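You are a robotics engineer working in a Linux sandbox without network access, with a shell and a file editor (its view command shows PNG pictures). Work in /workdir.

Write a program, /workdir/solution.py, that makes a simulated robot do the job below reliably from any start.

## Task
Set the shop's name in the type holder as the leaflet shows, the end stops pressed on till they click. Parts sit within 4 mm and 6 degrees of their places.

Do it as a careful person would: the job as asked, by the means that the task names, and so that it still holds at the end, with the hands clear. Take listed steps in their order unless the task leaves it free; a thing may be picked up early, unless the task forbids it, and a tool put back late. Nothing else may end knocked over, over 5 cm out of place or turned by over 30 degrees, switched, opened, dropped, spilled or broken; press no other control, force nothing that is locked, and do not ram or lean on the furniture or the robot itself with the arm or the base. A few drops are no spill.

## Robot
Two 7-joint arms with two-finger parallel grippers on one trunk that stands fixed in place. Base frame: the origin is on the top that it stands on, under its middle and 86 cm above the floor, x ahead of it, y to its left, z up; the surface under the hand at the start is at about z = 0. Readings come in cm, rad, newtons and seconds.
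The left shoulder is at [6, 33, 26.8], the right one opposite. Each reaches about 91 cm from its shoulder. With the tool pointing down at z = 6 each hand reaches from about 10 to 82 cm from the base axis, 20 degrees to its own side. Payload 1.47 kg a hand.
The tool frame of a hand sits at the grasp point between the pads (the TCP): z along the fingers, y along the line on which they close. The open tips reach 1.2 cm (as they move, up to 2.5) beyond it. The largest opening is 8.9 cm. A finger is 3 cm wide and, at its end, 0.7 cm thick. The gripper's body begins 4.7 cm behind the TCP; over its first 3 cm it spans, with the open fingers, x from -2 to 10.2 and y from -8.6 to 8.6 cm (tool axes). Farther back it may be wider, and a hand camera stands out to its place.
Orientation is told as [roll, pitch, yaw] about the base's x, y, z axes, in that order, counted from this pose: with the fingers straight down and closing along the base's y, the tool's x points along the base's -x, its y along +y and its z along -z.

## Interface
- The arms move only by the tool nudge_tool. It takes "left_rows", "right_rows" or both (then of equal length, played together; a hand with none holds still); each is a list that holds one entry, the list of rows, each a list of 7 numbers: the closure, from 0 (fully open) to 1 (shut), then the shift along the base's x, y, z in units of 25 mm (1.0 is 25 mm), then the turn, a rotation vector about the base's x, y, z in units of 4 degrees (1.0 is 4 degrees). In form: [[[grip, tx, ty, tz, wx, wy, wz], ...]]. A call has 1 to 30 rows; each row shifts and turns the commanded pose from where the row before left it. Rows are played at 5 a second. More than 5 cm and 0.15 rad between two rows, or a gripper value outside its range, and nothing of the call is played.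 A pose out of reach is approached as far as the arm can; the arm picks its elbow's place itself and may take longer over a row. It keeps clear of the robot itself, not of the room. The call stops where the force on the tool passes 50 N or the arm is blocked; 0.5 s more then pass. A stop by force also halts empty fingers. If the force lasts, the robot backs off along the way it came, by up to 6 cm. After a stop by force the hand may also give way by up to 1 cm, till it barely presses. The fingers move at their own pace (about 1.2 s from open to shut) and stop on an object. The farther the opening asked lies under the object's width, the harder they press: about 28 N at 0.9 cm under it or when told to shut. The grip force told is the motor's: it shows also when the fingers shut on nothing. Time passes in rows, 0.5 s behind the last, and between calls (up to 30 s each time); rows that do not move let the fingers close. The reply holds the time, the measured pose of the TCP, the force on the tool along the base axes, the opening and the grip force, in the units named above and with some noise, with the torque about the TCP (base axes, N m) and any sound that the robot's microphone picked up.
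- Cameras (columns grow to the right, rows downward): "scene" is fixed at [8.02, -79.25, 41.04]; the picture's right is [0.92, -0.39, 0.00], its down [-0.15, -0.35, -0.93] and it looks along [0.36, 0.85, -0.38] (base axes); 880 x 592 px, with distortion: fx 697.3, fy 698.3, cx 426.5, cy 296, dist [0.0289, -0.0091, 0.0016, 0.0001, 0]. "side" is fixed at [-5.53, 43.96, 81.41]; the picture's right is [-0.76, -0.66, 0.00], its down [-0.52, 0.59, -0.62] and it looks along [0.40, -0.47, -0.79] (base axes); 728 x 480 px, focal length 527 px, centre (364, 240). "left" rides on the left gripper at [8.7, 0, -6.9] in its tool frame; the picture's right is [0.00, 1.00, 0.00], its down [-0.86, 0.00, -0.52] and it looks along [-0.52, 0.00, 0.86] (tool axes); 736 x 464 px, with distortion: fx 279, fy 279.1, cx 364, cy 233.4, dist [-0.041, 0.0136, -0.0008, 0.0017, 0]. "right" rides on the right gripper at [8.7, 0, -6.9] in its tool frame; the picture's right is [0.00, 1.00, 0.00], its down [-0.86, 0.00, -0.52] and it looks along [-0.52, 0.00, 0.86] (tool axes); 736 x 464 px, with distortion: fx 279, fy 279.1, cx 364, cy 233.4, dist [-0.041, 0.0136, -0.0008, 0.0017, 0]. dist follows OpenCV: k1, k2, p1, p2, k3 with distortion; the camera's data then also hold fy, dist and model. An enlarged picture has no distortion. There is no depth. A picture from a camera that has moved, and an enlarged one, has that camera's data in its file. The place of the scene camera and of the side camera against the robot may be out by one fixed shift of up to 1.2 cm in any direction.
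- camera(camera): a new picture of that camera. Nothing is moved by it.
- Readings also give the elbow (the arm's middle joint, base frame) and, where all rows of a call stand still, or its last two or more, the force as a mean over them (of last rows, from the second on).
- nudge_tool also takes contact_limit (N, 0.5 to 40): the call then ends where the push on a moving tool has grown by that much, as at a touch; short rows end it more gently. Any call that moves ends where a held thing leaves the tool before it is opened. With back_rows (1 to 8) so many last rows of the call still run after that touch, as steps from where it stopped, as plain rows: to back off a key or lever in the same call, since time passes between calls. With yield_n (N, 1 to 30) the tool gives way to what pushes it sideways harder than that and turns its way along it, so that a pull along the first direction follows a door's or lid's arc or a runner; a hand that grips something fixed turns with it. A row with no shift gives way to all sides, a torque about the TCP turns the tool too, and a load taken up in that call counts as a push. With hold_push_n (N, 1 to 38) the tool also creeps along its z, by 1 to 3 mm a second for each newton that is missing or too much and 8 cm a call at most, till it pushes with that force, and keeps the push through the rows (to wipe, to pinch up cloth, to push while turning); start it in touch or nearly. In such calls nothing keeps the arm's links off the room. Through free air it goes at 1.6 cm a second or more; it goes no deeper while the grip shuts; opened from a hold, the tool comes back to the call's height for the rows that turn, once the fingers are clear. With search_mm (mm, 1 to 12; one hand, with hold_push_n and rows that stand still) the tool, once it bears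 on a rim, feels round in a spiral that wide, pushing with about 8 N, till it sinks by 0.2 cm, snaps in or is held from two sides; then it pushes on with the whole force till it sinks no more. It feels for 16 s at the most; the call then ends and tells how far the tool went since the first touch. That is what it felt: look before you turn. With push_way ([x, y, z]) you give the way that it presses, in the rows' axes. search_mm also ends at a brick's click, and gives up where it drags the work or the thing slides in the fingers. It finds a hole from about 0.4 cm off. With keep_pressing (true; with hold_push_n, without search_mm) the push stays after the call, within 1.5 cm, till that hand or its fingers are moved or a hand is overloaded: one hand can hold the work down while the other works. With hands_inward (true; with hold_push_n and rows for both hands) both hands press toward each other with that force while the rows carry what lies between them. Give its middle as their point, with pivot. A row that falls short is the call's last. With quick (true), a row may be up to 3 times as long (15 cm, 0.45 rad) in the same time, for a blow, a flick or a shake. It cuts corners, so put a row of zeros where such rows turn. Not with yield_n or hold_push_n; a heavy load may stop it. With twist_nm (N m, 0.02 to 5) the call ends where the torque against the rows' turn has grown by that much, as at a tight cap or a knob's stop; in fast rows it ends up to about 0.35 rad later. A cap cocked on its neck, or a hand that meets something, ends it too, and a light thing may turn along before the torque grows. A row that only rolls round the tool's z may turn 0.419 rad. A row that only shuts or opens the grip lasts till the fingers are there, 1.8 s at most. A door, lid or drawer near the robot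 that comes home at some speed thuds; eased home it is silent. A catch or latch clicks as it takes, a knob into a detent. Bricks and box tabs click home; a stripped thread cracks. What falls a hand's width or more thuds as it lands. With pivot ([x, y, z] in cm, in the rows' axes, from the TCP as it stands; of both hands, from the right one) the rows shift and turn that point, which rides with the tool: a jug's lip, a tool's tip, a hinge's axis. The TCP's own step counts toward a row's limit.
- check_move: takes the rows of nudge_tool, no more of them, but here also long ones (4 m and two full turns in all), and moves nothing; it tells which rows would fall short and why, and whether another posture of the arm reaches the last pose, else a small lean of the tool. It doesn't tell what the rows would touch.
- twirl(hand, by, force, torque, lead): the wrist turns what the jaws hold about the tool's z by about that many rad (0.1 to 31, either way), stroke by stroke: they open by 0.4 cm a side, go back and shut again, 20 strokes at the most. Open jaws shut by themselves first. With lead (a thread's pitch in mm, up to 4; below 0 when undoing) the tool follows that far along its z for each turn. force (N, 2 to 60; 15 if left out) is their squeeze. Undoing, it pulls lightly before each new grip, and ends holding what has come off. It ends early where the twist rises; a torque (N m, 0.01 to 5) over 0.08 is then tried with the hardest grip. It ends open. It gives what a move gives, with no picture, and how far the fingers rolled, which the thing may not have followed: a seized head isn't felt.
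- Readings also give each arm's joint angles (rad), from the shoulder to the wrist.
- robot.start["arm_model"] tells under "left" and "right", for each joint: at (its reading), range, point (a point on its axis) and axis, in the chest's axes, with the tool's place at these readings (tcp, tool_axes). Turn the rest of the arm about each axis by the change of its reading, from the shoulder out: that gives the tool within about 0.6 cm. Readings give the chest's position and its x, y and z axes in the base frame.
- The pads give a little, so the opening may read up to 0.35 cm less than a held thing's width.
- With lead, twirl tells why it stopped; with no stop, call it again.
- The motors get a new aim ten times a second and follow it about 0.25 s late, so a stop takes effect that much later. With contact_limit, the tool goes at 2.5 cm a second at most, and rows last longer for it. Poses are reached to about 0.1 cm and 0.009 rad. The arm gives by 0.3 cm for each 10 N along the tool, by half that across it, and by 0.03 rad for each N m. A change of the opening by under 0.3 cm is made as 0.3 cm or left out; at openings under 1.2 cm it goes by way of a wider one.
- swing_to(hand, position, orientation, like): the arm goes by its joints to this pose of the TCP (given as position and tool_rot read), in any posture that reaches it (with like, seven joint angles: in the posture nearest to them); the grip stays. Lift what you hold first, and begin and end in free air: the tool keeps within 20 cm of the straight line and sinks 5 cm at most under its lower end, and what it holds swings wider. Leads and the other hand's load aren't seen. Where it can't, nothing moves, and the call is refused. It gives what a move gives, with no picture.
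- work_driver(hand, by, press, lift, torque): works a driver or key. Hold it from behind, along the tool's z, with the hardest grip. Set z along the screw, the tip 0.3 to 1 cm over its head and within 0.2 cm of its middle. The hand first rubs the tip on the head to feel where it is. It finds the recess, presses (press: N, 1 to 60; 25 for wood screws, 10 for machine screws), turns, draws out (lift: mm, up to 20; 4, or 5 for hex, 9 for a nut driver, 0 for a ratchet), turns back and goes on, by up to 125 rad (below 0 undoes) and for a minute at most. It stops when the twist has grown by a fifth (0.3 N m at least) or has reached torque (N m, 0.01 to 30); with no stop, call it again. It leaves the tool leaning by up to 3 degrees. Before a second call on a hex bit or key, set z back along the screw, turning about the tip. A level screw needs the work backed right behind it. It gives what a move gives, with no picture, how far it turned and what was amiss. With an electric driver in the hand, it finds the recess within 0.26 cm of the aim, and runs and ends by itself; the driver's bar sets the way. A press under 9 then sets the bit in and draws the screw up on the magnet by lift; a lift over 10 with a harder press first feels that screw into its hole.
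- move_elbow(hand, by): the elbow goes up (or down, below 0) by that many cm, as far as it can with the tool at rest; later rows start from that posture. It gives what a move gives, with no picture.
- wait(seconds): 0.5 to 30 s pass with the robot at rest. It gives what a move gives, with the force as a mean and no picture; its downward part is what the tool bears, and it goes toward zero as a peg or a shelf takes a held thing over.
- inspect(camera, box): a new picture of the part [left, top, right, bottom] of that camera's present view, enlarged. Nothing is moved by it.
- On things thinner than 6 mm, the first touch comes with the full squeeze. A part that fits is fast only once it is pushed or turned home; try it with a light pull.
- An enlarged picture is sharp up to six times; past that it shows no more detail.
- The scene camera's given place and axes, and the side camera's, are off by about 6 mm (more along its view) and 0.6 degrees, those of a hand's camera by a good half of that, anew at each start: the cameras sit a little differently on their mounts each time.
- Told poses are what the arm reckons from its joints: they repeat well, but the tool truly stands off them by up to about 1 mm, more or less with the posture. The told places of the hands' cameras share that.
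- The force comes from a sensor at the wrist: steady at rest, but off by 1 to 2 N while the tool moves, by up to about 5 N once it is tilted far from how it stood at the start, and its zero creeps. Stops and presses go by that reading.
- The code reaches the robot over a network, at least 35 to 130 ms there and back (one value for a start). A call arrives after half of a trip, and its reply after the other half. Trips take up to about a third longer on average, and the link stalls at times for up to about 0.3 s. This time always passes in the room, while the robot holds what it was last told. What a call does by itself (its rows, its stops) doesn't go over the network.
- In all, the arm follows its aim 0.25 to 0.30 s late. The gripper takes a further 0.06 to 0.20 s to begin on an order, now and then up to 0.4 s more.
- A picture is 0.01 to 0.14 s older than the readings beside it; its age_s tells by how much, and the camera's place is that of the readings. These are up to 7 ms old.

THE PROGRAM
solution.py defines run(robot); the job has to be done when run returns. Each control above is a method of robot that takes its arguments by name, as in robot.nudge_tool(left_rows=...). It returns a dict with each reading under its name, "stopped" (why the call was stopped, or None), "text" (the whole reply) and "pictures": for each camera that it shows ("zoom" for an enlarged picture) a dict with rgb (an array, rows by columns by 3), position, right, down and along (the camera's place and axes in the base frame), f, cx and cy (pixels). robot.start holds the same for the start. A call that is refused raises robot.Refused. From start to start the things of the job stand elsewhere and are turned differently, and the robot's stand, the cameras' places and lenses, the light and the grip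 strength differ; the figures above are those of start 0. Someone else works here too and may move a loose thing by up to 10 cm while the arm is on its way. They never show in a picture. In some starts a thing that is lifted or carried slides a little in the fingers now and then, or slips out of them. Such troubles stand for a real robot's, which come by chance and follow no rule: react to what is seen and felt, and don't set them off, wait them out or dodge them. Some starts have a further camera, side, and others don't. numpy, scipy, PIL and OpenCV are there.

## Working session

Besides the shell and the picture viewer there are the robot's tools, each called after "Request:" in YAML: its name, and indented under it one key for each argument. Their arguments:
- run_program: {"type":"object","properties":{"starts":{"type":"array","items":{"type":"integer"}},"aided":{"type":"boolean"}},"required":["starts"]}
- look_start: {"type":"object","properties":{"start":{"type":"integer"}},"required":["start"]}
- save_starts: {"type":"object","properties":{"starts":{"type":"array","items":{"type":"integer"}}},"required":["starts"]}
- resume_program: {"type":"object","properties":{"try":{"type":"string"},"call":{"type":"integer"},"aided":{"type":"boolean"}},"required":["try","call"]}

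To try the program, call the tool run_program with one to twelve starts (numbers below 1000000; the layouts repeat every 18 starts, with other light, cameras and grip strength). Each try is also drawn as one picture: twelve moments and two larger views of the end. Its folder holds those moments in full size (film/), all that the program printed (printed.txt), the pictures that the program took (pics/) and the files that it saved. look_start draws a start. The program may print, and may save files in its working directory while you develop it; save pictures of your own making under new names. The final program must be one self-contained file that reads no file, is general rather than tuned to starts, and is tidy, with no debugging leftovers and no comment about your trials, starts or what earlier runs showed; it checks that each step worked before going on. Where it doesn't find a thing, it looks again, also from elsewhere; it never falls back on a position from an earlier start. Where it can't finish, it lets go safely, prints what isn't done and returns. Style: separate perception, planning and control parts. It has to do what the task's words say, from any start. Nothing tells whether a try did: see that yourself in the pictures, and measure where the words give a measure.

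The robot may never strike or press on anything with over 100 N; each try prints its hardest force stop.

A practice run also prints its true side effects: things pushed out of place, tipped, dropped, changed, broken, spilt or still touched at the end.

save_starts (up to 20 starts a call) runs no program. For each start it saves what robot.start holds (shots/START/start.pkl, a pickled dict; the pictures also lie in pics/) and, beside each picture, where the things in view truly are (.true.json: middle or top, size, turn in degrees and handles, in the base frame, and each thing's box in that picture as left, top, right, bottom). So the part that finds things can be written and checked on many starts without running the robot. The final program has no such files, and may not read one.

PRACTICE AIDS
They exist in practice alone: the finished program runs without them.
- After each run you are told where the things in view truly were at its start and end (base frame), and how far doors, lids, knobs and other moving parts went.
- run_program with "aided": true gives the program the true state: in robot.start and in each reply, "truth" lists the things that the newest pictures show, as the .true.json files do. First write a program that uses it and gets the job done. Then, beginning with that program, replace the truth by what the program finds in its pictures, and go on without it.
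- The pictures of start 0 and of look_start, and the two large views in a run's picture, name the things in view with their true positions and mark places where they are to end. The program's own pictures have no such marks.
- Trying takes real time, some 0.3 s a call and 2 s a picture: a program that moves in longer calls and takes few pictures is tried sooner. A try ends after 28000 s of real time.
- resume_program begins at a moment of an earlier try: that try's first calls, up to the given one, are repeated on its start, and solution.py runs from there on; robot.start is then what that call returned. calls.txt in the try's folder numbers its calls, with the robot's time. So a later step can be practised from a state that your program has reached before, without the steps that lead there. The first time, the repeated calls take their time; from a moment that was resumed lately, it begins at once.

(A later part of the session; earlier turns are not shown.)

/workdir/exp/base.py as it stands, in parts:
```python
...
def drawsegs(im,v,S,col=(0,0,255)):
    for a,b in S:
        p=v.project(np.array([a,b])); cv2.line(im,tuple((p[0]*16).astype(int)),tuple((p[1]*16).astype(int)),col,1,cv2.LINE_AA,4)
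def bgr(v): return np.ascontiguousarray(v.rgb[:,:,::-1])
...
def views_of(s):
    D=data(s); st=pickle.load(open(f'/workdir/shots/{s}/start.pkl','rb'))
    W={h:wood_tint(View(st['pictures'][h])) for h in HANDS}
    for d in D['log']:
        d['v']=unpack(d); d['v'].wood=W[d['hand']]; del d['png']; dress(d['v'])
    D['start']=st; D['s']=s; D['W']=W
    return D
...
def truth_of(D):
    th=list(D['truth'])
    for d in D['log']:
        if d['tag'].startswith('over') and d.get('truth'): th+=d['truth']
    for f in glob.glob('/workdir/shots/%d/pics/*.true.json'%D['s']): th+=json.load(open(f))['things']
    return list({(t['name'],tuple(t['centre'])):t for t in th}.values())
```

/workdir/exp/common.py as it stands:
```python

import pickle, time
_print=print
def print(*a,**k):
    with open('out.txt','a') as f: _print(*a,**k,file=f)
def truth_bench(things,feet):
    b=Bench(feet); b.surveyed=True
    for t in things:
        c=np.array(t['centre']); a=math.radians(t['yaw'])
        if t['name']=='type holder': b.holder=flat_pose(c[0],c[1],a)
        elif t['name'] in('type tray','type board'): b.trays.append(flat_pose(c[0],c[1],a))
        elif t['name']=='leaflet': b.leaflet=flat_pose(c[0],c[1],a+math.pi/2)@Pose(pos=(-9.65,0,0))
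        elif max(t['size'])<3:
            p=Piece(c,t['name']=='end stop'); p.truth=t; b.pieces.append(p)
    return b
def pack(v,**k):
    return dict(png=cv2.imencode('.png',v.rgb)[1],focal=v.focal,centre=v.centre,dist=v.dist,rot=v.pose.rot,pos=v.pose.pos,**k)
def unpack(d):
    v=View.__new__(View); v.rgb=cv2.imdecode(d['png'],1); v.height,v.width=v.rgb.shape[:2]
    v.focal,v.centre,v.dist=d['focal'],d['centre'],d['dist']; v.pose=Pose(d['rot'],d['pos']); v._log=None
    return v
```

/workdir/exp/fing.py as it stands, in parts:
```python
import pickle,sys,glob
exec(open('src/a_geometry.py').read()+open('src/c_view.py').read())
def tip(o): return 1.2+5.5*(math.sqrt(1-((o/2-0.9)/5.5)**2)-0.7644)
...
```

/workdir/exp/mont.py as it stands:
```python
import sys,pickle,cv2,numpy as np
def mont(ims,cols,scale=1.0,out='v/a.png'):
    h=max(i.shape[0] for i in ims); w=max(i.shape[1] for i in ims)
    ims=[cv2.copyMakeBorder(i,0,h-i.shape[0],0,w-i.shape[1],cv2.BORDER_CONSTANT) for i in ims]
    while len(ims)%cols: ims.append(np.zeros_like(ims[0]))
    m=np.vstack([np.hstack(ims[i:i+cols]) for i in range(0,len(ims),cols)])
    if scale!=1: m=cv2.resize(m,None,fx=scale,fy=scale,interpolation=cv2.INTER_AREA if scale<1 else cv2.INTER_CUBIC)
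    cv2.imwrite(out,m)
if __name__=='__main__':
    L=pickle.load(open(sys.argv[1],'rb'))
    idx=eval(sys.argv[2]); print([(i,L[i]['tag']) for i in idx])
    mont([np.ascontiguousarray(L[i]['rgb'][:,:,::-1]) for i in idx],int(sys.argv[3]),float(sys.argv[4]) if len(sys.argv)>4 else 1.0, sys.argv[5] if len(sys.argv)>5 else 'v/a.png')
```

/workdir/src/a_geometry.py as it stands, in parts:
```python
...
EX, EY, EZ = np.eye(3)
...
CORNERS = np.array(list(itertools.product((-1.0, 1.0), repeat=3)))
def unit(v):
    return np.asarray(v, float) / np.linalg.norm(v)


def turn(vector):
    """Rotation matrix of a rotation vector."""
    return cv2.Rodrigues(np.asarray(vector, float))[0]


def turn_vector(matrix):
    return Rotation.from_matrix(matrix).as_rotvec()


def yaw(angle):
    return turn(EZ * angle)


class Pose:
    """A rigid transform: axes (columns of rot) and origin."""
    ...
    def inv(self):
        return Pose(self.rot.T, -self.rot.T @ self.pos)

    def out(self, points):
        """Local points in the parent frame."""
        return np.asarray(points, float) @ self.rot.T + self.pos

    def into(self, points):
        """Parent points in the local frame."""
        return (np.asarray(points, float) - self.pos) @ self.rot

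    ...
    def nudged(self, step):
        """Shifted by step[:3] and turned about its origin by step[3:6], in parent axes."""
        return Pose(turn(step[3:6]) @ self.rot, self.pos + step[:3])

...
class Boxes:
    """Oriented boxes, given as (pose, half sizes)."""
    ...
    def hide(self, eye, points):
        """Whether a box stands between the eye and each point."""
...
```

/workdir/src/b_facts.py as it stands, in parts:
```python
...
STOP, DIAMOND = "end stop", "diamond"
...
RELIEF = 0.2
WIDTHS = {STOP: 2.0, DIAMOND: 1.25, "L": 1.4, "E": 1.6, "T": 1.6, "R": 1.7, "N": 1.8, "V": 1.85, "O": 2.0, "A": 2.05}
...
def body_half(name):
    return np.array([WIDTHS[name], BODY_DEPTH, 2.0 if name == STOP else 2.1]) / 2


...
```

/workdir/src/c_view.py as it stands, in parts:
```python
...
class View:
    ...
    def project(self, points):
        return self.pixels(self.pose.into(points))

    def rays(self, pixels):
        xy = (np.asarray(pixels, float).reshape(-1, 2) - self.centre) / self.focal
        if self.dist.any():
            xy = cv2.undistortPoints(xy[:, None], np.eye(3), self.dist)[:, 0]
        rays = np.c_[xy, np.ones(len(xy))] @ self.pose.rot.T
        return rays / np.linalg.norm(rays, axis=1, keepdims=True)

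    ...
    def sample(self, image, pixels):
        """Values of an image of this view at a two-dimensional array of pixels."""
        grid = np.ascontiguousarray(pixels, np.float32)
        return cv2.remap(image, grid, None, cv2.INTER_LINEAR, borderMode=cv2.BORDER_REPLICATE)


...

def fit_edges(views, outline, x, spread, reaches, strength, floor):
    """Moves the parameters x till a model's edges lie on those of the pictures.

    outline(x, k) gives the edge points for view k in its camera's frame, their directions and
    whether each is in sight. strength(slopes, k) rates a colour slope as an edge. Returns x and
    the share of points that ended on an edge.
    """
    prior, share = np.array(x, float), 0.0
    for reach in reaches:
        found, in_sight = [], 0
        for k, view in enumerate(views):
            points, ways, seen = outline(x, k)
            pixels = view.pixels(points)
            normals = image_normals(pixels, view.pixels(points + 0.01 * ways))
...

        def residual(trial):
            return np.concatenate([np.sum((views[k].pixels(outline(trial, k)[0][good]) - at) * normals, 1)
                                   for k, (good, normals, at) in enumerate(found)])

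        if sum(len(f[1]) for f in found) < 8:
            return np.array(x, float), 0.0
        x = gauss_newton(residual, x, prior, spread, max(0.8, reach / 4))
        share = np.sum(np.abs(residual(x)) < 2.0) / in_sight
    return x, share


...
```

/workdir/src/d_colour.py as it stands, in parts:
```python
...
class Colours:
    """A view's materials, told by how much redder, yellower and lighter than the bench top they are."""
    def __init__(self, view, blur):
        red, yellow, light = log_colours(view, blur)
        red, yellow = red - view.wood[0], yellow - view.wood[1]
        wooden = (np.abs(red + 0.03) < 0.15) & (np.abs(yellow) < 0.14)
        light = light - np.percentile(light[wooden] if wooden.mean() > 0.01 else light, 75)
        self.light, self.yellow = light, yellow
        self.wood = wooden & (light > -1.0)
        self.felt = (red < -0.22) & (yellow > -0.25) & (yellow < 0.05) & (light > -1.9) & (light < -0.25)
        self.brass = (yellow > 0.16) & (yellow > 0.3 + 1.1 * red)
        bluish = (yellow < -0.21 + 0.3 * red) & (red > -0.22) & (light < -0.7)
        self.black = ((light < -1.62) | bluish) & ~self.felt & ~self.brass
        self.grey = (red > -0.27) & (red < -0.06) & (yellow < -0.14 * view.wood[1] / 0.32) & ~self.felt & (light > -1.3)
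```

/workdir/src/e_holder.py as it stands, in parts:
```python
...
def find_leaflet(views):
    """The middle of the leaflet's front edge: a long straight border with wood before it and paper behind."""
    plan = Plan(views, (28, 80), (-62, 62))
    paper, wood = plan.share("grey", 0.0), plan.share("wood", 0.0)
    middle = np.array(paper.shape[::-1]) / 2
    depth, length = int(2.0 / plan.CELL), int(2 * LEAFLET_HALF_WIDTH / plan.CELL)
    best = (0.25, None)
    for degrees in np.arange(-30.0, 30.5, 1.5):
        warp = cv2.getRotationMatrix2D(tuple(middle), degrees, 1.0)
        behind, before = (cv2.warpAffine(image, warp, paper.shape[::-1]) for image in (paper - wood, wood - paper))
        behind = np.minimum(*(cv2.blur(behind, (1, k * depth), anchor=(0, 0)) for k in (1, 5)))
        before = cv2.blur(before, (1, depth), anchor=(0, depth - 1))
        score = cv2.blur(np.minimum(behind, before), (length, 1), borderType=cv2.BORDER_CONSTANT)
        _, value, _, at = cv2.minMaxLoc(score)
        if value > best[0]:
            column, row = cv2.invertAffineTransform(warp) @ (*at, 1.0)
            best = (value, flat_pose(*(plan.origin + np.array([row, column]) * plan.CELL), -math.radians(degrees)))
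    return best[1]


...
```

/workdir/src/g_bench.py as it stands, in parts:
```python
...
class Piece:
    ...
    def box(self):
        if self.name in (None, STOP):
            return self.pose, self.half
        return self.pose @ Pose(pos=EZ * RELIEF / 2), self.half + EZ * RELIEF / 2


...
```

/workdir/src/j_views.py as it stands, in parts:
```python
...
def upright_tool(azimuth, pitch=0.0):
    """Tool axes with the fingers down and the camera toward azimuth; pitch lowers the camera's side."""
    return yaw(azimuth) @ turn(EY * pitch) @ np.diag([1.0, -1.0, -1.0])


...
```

View /workdir/v/a.png

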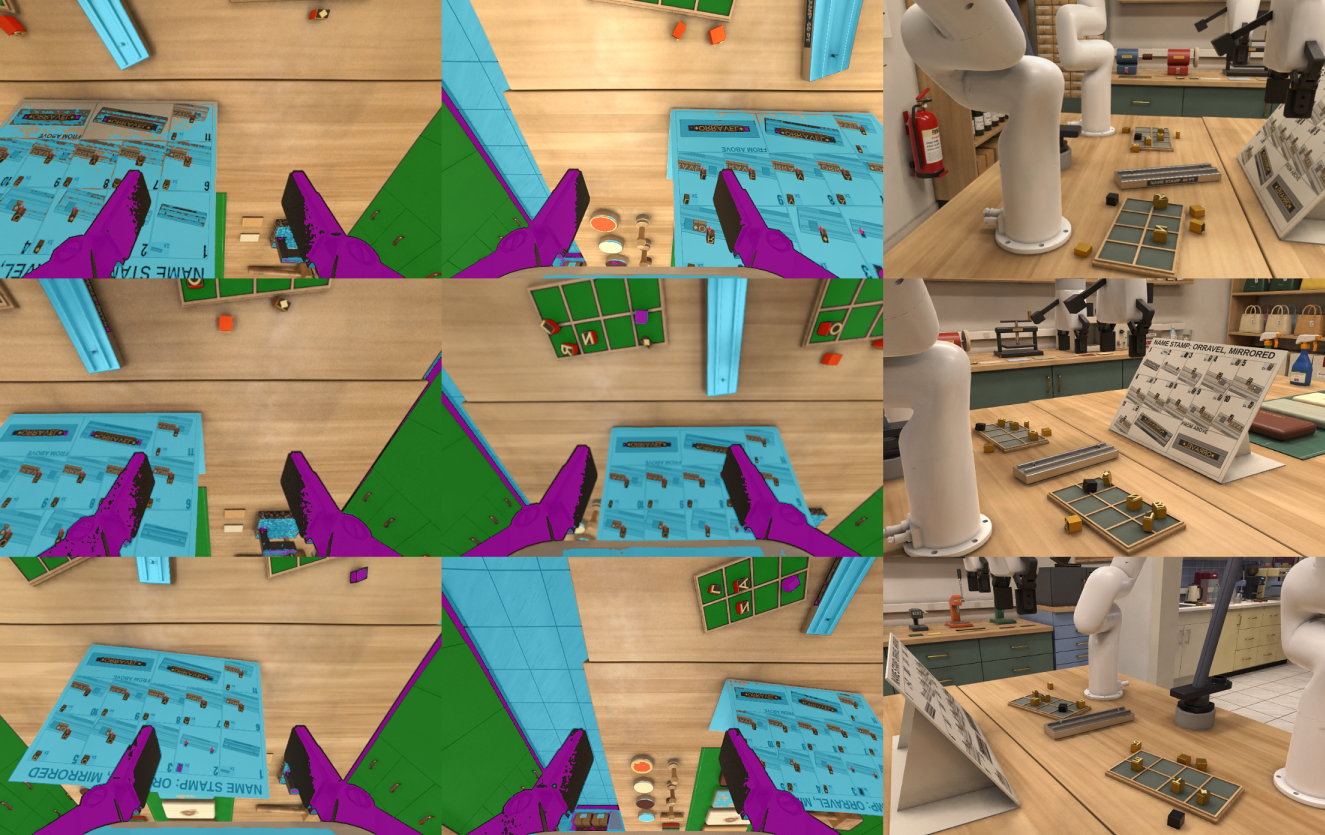

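```bash
cd /workdir
python3 - <<'E'
s=open('src/d_colour.py').read()
s=s.replace("        self.wood = wooden & (light > -1.0)\n","        self.pale = (red + yellow < -0.27 * view.wood.sum()) & (red < -0.02)\n        self.wood = wooden & (light > -1.0) & ~self.pale\n")
open('src/d_colour.py','w').write(s)
s=open('src/e_holder.py').read()
s=s.replace('plan.share("grey", 0.0), plan.share("wood", 0.0)','plan.share("pale", 0.0), plan.share("wood", 0.0)')
open('src/e_holder.py','w').write(s)
s=open('exp/m.py').read()
s=s.replace("None if L is None else","L and L.pos if L is None or T.leaflet is None else").replace("(-58,58)","(-62,62)")
open('exp/t_layout.py','w').write(s)
E
python3 exp/t_layout.py | cut -c1-250 | sed -n '13,40p'
cat > src/f_pieces.py <<'E'


# --------------------------------------------------------------------------
# Perception: the pose and the name of a piece
# --------------------------------------------------------------------------

RIM_WAYS = np.array([(math.cos(a), math.sin(a)) for a in np.arange(32) * math.pi / 16])
FACE_NORMALS = np.vstack([np.eye(3), -np.eye(3)])
BOX_TURNS = np.round(Rotation.create_group("O").as_matrix())


def box_edge_model():
    """Points on the edges of the box of half size 1, their directions and the normals of their two faces."""
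    points, ways, faces = [], [], []
    for axis, a, b in itertools.product(range(3), (-1, 1), (-1, 1)):
        way, first, second = np.roll(np.eye(3), -axis, axis=0)
        for along in np.linspace(-0.85, 0.85, 12):
            points.append(along * way + a * first + b * second)
            ways.append(way)
            faces.append((a * first, b * second))
    return np.array(points), np.array(ways), np.array(faces)


EDGE_POINTS, EDGE_WAYS, EDGE_FACES = box_edge_model()


class Sight:
    """A close view of one piece, with the outline of its patch of brass or black; hull is None without one."""

    def __init__(self, view, place, dark, blockers):
        self.view, self.blockers = view, blockers
        self.scale = view.scale(place)
        self.colours = Colours(view, 1.8 if dark else 1.0)
        self.hull = self._patch(self.colours.black if dark else self.colours.brass, view.project(place), dark)
        if self.hull is not None:
            self.middle = (self.hull.min(0) + self.hull.max(0)) / 2
            self.reach = (self.hull @ RIM_WAYS.T).max(0)

    def _patch(self, mask, pixel, dark):
        size = int(self.scale * (0.3 if dark else 0.02)) | 1
        mask = cv2.morphologyEx(mask.astype(np.uint8), cv2.MORPH_OPEN, np.ones((size, size), np.uint8))
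        _, labels = cv2.connectedComponents(cv2.dilate(mask, np.ones((5, 5), np.uint8)))
        rows, columns = np.nonzero(mask)
        points, labels = np.c_[columns, rows].astype(np.float32), labels[rows, columns]
        close = np.linalg.norm(points - pixel, axis=1) < 1.3 * self.scale
        if close.sum() < 0.25 * self.scale ** 2:
            return None
        main = labels == np.bincount(labels[close]).argmax()
        core = points[main & (np.linalg.norm(points - pixel, axis=1) < 2.2 * self.scale)]
        away = np.linalg.norm(points - (core.min(0) + core.max(0)) / 2, axis=1) / self.scale
        strays = np.isin(labels, np.unique(labels[away > 2.1])) & ~main
        return cv2.convexHull(points[(away < 2.1) & ~strays & (main | (not dark))])[:, 0].astype(float)

    def shows(self, points):
        return self.view.shows(points) & ~self.blockers.hide(self.view.pose.pos, points)


def meeting_point(sights, prior):
    """Where the rays through the middles of the patches meet."""
    matrix, target = np.eye(3) * 0.01, prior * 0.01
    for sight in sights:
        ray = sight.view.rays(sight.middle)[0]
        across = np.eye(3) - np.outer(ray, ray)
        matrix, target = matrix + across, target + across @ sight.view.pose.pos
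    return np.linalg.solve(matrix, target)


def boxes_from_outlines(sights, place):
    """The few boxes (pose, half sizes) that best explain the outlines, tried from many orientations."""
    leans = [(0, 0, 0)] + [(0.45 * math.cos(a), 0.45 * math.sin(a), 0) for a in np.arange(6) * math.pi / 3]
    starts = [turn_vector(turn(lean) @ yaw(k * math.pi / 8)) for lean in leans for k in range(4)]
    x = np.array([(*place, *start, 1.0, 1.0, 1.0) for start in starts])
    prior, stiffness = x.copy(), np.diag(1 / np.array([0.3] * 3 + [3.0] * 3 + [0.1] * 3) ** 2)

    def misfits(trials):
        rots = Rotation.from_rotvec(trials[:, 3:6]).as_matrix()
        corners = np.einsum("nij,nkj->nki", rots, CORNERS * trials[:, None, 6:]) + trials[:, None, :3]
        return np.hstack([((s.view.project(corners) @ RIM_WAYS.T).max(1) - s.reach) / s.scale for s in sights])

    for soft in np.geomspace(0.2, 0.06, 22):
        trials = x[:, None] + np.vstack([np.zeros(9), np.eye(9) * 0.003])
        values = misfits(trials.reshape(-1, 9)).reshape(len(x), 10, -1)
        r, jac = values[:, 0], (values[:, 1:] - values[:, :1]) / 0.003
        weighted = jac / (soft ** 2 + r ** 2)[:, None]
        slope = weighted @ r[..., None] + stiffness @ (x - prior)[..., None]
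        x = x - np.linalg.solve(weighted @ np.swapaxes(jac, 1, 2) + stiffness + 5 * np.eye(9), slope)[..., 0]
    boxes = []
    for best in x[np.argsort(np.log1p((misfits(x) / 0.06) ** 2).sum(1))]:
        pose = Pose(turn(best[3:6]), best[:3])
        if all(np.abs(other.rot.T @ pose.rot).max(1).min() < 0.99 for other, _ in boxes):
            boxes.append((pose, best[6:]))
    return boxes[:3]


def fit_box(sights, pose, half, slack=0.15, size_spread=0.1, shift_spread=0.05):
    """A box moved till its edges lie on those of the pictures, each of which may be out by a small shift.

    Returns its pose, its half sizes and the share of its edges that was found.
    """
    seen = []
    for sight in sights:
        points = EDGE_POINTS * half
        facing = np.einsum("pfi,pi->pf", EDGE_FACES, unit_rows(pose.into(sight.view.pose.pos) - points))
        seen.append((facing.max(1) > 0.05) & sight.shows(pose.out(points)))

    def outline(x, k):
        placed = sights[k].view.pose.inv() @ pose.nudged(x[:6])
        shift = np.r_[x[9 + 2 * k:11 + 2 * k], 0.0]
        return placed.out(EDGE_POINTS * (x[6:9] - 0.015)) + shift, EDGE_WAYS @ placed.rot.T, seen[k]

    scale = np.mean([sight.scale for sight in sights])
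    reaches = [max(4, int(slack * scale * k)) for k in (1.0, 0.7, 0.5, 0.35)] + [4]
    spread = [slack] * 3 + [slack] * 3 + [size_spread] * 3 + [shift_spread] * 2 * len(sights)
    x, share = fit_edges([sight.view for sight in sights], outline, np.r_[np.zeros(6), half, np.zeros(2 * len(sights))],
                         spread, reaches, lambda slopes, k: np.linalg.norm(slopes, axis=2), 0.025, 0.035 * scale)
    return pose.nudged(x[:6]), x[6:9], share


def face_patch(sight, pose, half, image, lift=0.0, extent=(1.3, 1.3), step=0.04):
    """The +z face of a box as seen from straight ahead (rows run up y), and which of it is in sight."""
    x, y = np.meshgrid(*(np.arange(-e, e + step / 2, step) for e in extent))
    points = pose.out(np.dstack([x, y, np.full(x.shape, half[2] + lift)]))
    return sight.view.sample(image.astype(np.float32), sight.view.project(points)), points


def facing(sight, pose, half):
    """The cosine of the angle under which a sight sees the +z face of a box."""
    return unit(pose.into(sight.view.pose.pos) - EZ * half[2])[2]
E
python3 - <<'E'
s=open('src/a_geometry.py').read()
s=s.replace('''def turn(vector):''','''def unit_rows(vectors):
    return vectors / np.linalg.norm(vectors, axis=-1, keepdims=True)


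def turn(vector):''',1)
open('src/a_geometry.py','w').write(s)
s=open('src/c_view.py').read()
s=s.replace("def fit_edges(views, outline, x, spread, reaches, strength, floor):","def fit_edges(views, outline, x, spread, reaches, strength, floor, tolerance=2.0):")
s=s.replace("np.abs(residual(x)) < 2.0) / in_sight","np.abs(residual(x)) < tolerance) / in_sight")
s=s.replace("the share of points that ended on an edge.","the share of points that ended within tolerance (pixels) of an edge.")
open('src/c_view.py','w').write(s)
E
cat >> exp/base.py <<'E'
def drawbox(im,v,pose,half,col=(0,0,255)):
    S=[(pose.out(a*half),pose.out(b*half)) for a in CORNERS for b in CORNERS if np.abs(a-b).sum()==2 and tuple(a)<tuple(b)]
    drawsegs(im,v,S,col); return im
def piece_sets(s):
    D=views_of(s); T=truth_bench(truth_of(D),[]); out=[]
    for k in sorted({d['k'] for d in D['log'] if d['tag']=='piece'}):
        ds=[d for d in D['log'] if d['tag']=='piece' and d['k']==k]; t=ds[0]['truth']
        me=min(T.pieces,key=lambda p:np.linalg.norm(p.pose.pos-t['centre']))
        for p in T.pieces: p.half=np.array([1.,1,1.1])
        out.append((t,[d['v'] for d in ds],Boxes(T.boxes(me)[1:])))
    return out
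E
cat > exp/m.py <<'E'
exec(open('exp/base.py').read())
rng=np.random.default_rng(0); R=[]; ims=[]
for s in range(12):
    for t,V,bl in piece_sets(s):
        c=np.array(t['centre']); dark=t['name']=='end stop'; c0=c+rng.normal(0,.25,3)
        t0=time.time(); S=[Sight(v,c0,dark,bl) for v in V]
        if any(x.hull is None for x in S): print('nohull',s,t['name']); S=[x for x in S if x.hull is not None]
        t1=time.time(); B=boxes_from_outlines(S,meeting_point(S,c0)); t2=time.time()
        F=[fit_box(S,*b) for b in B]; i=int(np.argmax([f[2] for f in F])); pose,half,sh=F[i]; t3=time.time()
        name={'end stop':STOP,'diamond type':DIAMOND}.get(t['name']) or t['name'][7].upper()
        dh=2*np.abs(np.sort(half)-np.sort(body_half(name))).max(); e=np.linalg.norm(pose.pos-c)
        tilt=np.degrees(np.arccos(np.abs(pose.rot[2]).max())); dt=tilt-min(t['tilt'],abs(90-t['tilt']))
        R.append((s,name,sh,dh,e,dt,i,t1-t0,t2-t1,t3-t2,pose,half,t))
        if sh<.6 or dh>.12 or e>.25 or abs(dt)>2.5:
            print(s,name,'sh %.2f dh %.2f e %.2f dt %.1f'%(sh,dh,e,dt),i,2*half)
            for x in S[:3]:
                im=bgr(x.view); cv2.polylines(im,[x.hull.astype(np.int32)],True,(255,255,0),1); ims.append(drawbox(im,x.view,pose,half)[62:402,198:538])
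A=np.array([r[2:10] for r in R]); print(np.percentile(A,[5,50,95],axis=0))
for n in WIDTHS: print(n,np.median([np.sort(r[11])*2 for r in R if r[1]==n],0),np.std([np.sort(r[11])*2 for r in R if r[1]==n],0))
pickle.dump([(r[0],r[1],r[10].rot,r[10].pos,r[11]) for r in R],open('v/fits.pkl','wb'))
if ims: mont(ims[:24],6,.7)
E
python3 exp/m.py
```

```text
6 leaflet (array([-0.1, -0.5]), -0.5) 0.1 trays [([-0.01, 0.01], -0.5), ([-0.1, -0.01], -0.2)] holder [0.   0.02] 0.6 [0.14 0.06] 0.5 0.89 [[0.62], [-0.02]]
    spots 13 maxerr 0.54 zerr 1.3 weakest 1.45 dark ok True false [] 0.7
7 leaflet [ 55.  -20.2   0. ] 0.1 trays [([0.04, 0.19], 0.1), ([-0.02, 0.05], 0.0)] holder [-0.27  0.02] -0.2 [-0.18 -0.02] -0.2 1.0 [[0.64], [0.02]]
    spots 16 maxerr 0.44 zerr 1.2 weakest 1.79 dark ok True false [(array([34., 61.,  2.]), True, 1.1), (array([26., 62.,  2.]), True, 1.1), (array([ 23., -38.,   2.]), False, 1.0)] 0.7
8 leaflet (array([0.3, 0. ]), -1.0) 0.2 trays [([-0.04, -0.18], -0.5), ([-0.3, -0.1], 0.0)] holder [ 0.04 -0.28] 1.2 [0.11 0.04] 0.0 0.92 [[0.63], [0.02]]
    spots 13 maxerr 0.58 zerr 1.4 weakest 1.92 dark ok True false [] 0.7
9 leaflet (array([ 0.5, -0.1]), 0.5) 0.1 trays [([0.01, -0.02], 0.3), ([-0.1, 0.0], 0.0)] holder [0.08 0.04] -0.1 [0.11 0.07] 0.2 0.9 [[0.45], [-0.01]]
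    spots 14 maxerr 0.51 zerr 1.2 weakest 2.11 dark ok True false [(array([33., 42.,  2.]), False, 1.4)] 0.7
10 leaflet (array([-0. , -0.4]), 0.5) 0.1 trays [([-0.08, 0.0], 0.5), ([-0.03, -0.08], 0.1)] holder [-0.04 -0.03] -0.5 [-0.02 -0.05] -0.7 0.9 [[0.57], [-0.0]]
    spots 13 maxerr 0.28 zerr 1.2 weakest 1.75 dark ok True false [] 0.7
11 leaflet (array([ 0.1, -0.3]), 0.0) 0.2 trays [([-0.04, 0.09], -0.5), ([0.1, -0.1], 0.0)] holder [-0.02 -0.07] -0.2 [-0.02 -0.14] -0.0 0.94 [[0.42], [-0.04]]
    spots 13 maxerr 0.95 zerr 1.3 weakest 1.75 dark ok True false [] 0.7
12 leaflet (array([ 0.2, -0.3]), 1.0) 0.1 
13 leaflet (array([ 0.2, -0.2]), 1.5) 0.1 
14 leaflet (array([ 0.3, -0.1]), 0.0) 0.1 
15 leaflet (array([0.1, 0.5]), -0.5) 0.1 
16 leaflet (array([-0.2, -0.2]), 0.0) 0.1 
17 leaflet (array([0.4, 0. ]), -0.5) 0.1 
0 end stop sh 0.69 dh 0.14 e 0.24 dt 0.4 0 [1.957 1.978 1.925]
1 E sh 0.86 dh 0.14 e 0.05 dt 2.5 0 [1.988 1.534 1.957]
2 L sh 0.86 dh 0.07 e 0.28 dt 0.3 0 [2.109 2.026 1.354]
2 R sh 0.86 dh 0.09 e 0.07 dt 2.6 0 [1.61  2.033 2.033]
2 end stop sh 0.77 dh 0.14 e 0.07 dt 0.3 0 [1.941 1.965 1.976]
3 A sh 0.85 dh 0.03 e 0.31 dt 0.6 0 [2.118 2.043 2.066]
4 L sh 0.95 dh 0.06 e 0.27 dt 0.6 0 [2.038 2.099 1.362]
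4 E sh 0.79 dh 0.10 e 0.28 dt 0.5 0 [1.538 2.001 2.2  ]
4 A sh 0.95 dh 0.05 e 0.31 dt 0.7 0 [2.113 2.048 1.999]
4 diamond sh 0.96 dh 0.10 e 0.33 dt 1.8 2 [2.045 2.004 1.292]
4 end stop sh 0.76 dh 0.46 e 0.39 dt 1.4 1 [2.081 1.536 1.929]
4 N sh 0.89 dh 0.13 e 0.15 dt 0.7 0 [1.967 1.729 2.206]
5 diamond sh 0.98 dh 0.05 e 0.29 dt 0.4 0 [2.108 2.053 1.219]
6 O sh 0.90 dh 0.14 e 0.03 dt 1.8 0 [2.05  1.884 1.964]
6 end stop sh 0.99 dh 0.06 e 0.26 dt 0.1 0 [2.071 1.958 1.939]
7 A sh 0.96 dh 0.05 e 0.27 dt 0.6 0 [2.098 2.003 2.073]
8 L sh 0.82 dh 0.10 e 0.21 dt 2.7 0 [2.028 1.337 2.004]
8 V sh 0.93 dh 0.05 e 0.26 dt -0.1 0 [2.047 1.808 2.095]
8 N sh 0.83 dh 0.15 e 0.11 dt 0.7 0 [1.685 2.05  1.95 ]
9 L sh 0.82 dh 0.14 e 0.14 dt -1.0 0 [1.261 2.05  2.101]
9 A sh 0.94 dh 0.06 e 0.28 dt 0.2 0 [2.047 2.113 1.994]
9 diamond sh 0.92 dh 0.08 e 0.27 dt 0.7 0 [2.018 2.097 1.242]
10 L sh 0.75 dh 0.12 e 0.09 dt 3.7 0 [1.346 2.003 1.988]
10 O sh 0.92 dh 0.12 e 0.08 dt 0.0 0 [1.879 2.04  2.113]
10 end stop sh 0.78 dh 0.46 e 0.24 dt 1.3 1 [1.541 1.935 1.942]
11 E sh 0.76 dh 0.16 e 0.09 dt 4.9 0 [1.961 1.551 1.953]
11 O sh 0.84 dh 0.14 e 0.17 dt 2.0 1 [1.958 2.02  1.901]
11 end stop sh 0.77 dh 0.31 e 0.23 dt 0.3 0 [2.044 1.872 1.691]
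[[ 0.787  0.046  0.048 -0.72   0.     0.033  0.023  0.047]
 [ 0.918  0.072  0.143  0.628  0.     0.04   0.024  0.124]
 [ 0.978  0.142  0.275  2.219  0.     0.066  0.03   0.182]]
end stop [1.931 1.961 2.056] [0.118 0.027 0.036]
diamond [1.212 2.046 2.097] [0.035 0.021 0.022]
L [1.346 2.038 2.1  ] [0.032 0.023 0.046]
E [1.529 2.027 2.103] [0.024 0.035 0.065]
T [1.585 2.021 2.048] [0.02  0.023 0.021]
R [1.653 2.051 2.103] [0.018 0.019 0.03 ]
N [1.732 2.021 2.072] [0.02  0.033 0.053]
V [1.807 2.047 2.097] [0.021 0.022 0.026]
O [1.901 2.031 2.076] [0.018 0.035 0.035]
A [1.997 2.048 2.101] [0.02  0.015 0.022]
```

```bash
cd /workdir && sed -i 's/(x\[6:9\] - 0.015)/(x[6:9] - 0.038)/' src/f_pieces.py && cat > exp/m.py <<'E'
exec(open('exp/base.py').read())
F=pickle.load(open('v/fits.pkl','rb')); i=0; acc={}
for s in range(12):
    for t,V,bl in piece_sets(s):
        _,name,rot,pos,half=F[i]; i+=1
        if t['tilt']>40 or name==STOP: continue
        Y=yaw(math.radians(t['yaw'])); G=max(BOX_TURNS,key=lambda g:np.trace(Y.T@rot@g)+3*(rot@g)[2,2])
        pose=Pose(rot@G,pos); S=[Sight(v,pos,False,bl) for v in V]
        pose,h,sh=fit_box(S,pose,body_half(name),size_spread=.01)
        for x in S:
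            if facing(x,pose,h)>.7:
                p,_=face_patch(x,pose,h,x.view.rgb[...,1],RELIEF,(1.2,1.2),.01); lo,hi=np.percentile(p[30:-30,80:-80],[8,92]); acc.setdefault(name,[]).append(np.clip((p-lo)/(hi-lo),0,1))
M={n:np.mean(a,0) for n,a in acc.items()}; pickle.dump(M,open('v/glyphs.pkl','wb'))
ims=[]
for n,m in M.items():
    im=cv2.cvtColor((m[::-1]*255).astype(np.uint8),cv2.COLOR_GRAY2BGR); im=cv2.resize(im,None,fx=1.25,fy=1.25)
    for k in range(-2,3): im[int(150+k*62.5),:,2]=255; im[:,int(150+k*62.5),2]=255
    cv2.putText(im,f'{n} {len(acc[n])}',(3,14),0,.5,(0,255,0)); ims.append(im)
    c=max(cv2.findContours((m[12:-12,int(120-WIDTHS[n]*50):int(121+WIDTHS[n]*50)]>.5).astype(np.uint8),cv2.RETR_EXTERNAL,1)[0],key=cv2.contourArea)[:,0]
    print(n,(c.min(0)+(int(120-WIDTHS[n]*50),12)-120)/100,(c.max(0)+(int(120-WIDTHS[n]*50),12)-120)/100)
mont(ims,5)
E
python3 exp/m.py
```

```text
diamond [-0.53 -0.62] [0.56 0.62]
L [-0.6  -0.94] [0.67 0.88]
V [-0.85 -0.94] [0.83 0.92]
A [-0.94 -0.92] [0.93 0.95]
T [-0.71 -0.9 ] [0.7  0.88]
N [-0.84 -0.96] [0.83 0.9 ]
E [-0.65 -0.93] [0.7  0.87]
O [-0.87 -0.9 ] [0.85 0.86]
R [-0.76 -0.92] [0.78 0.89]
```

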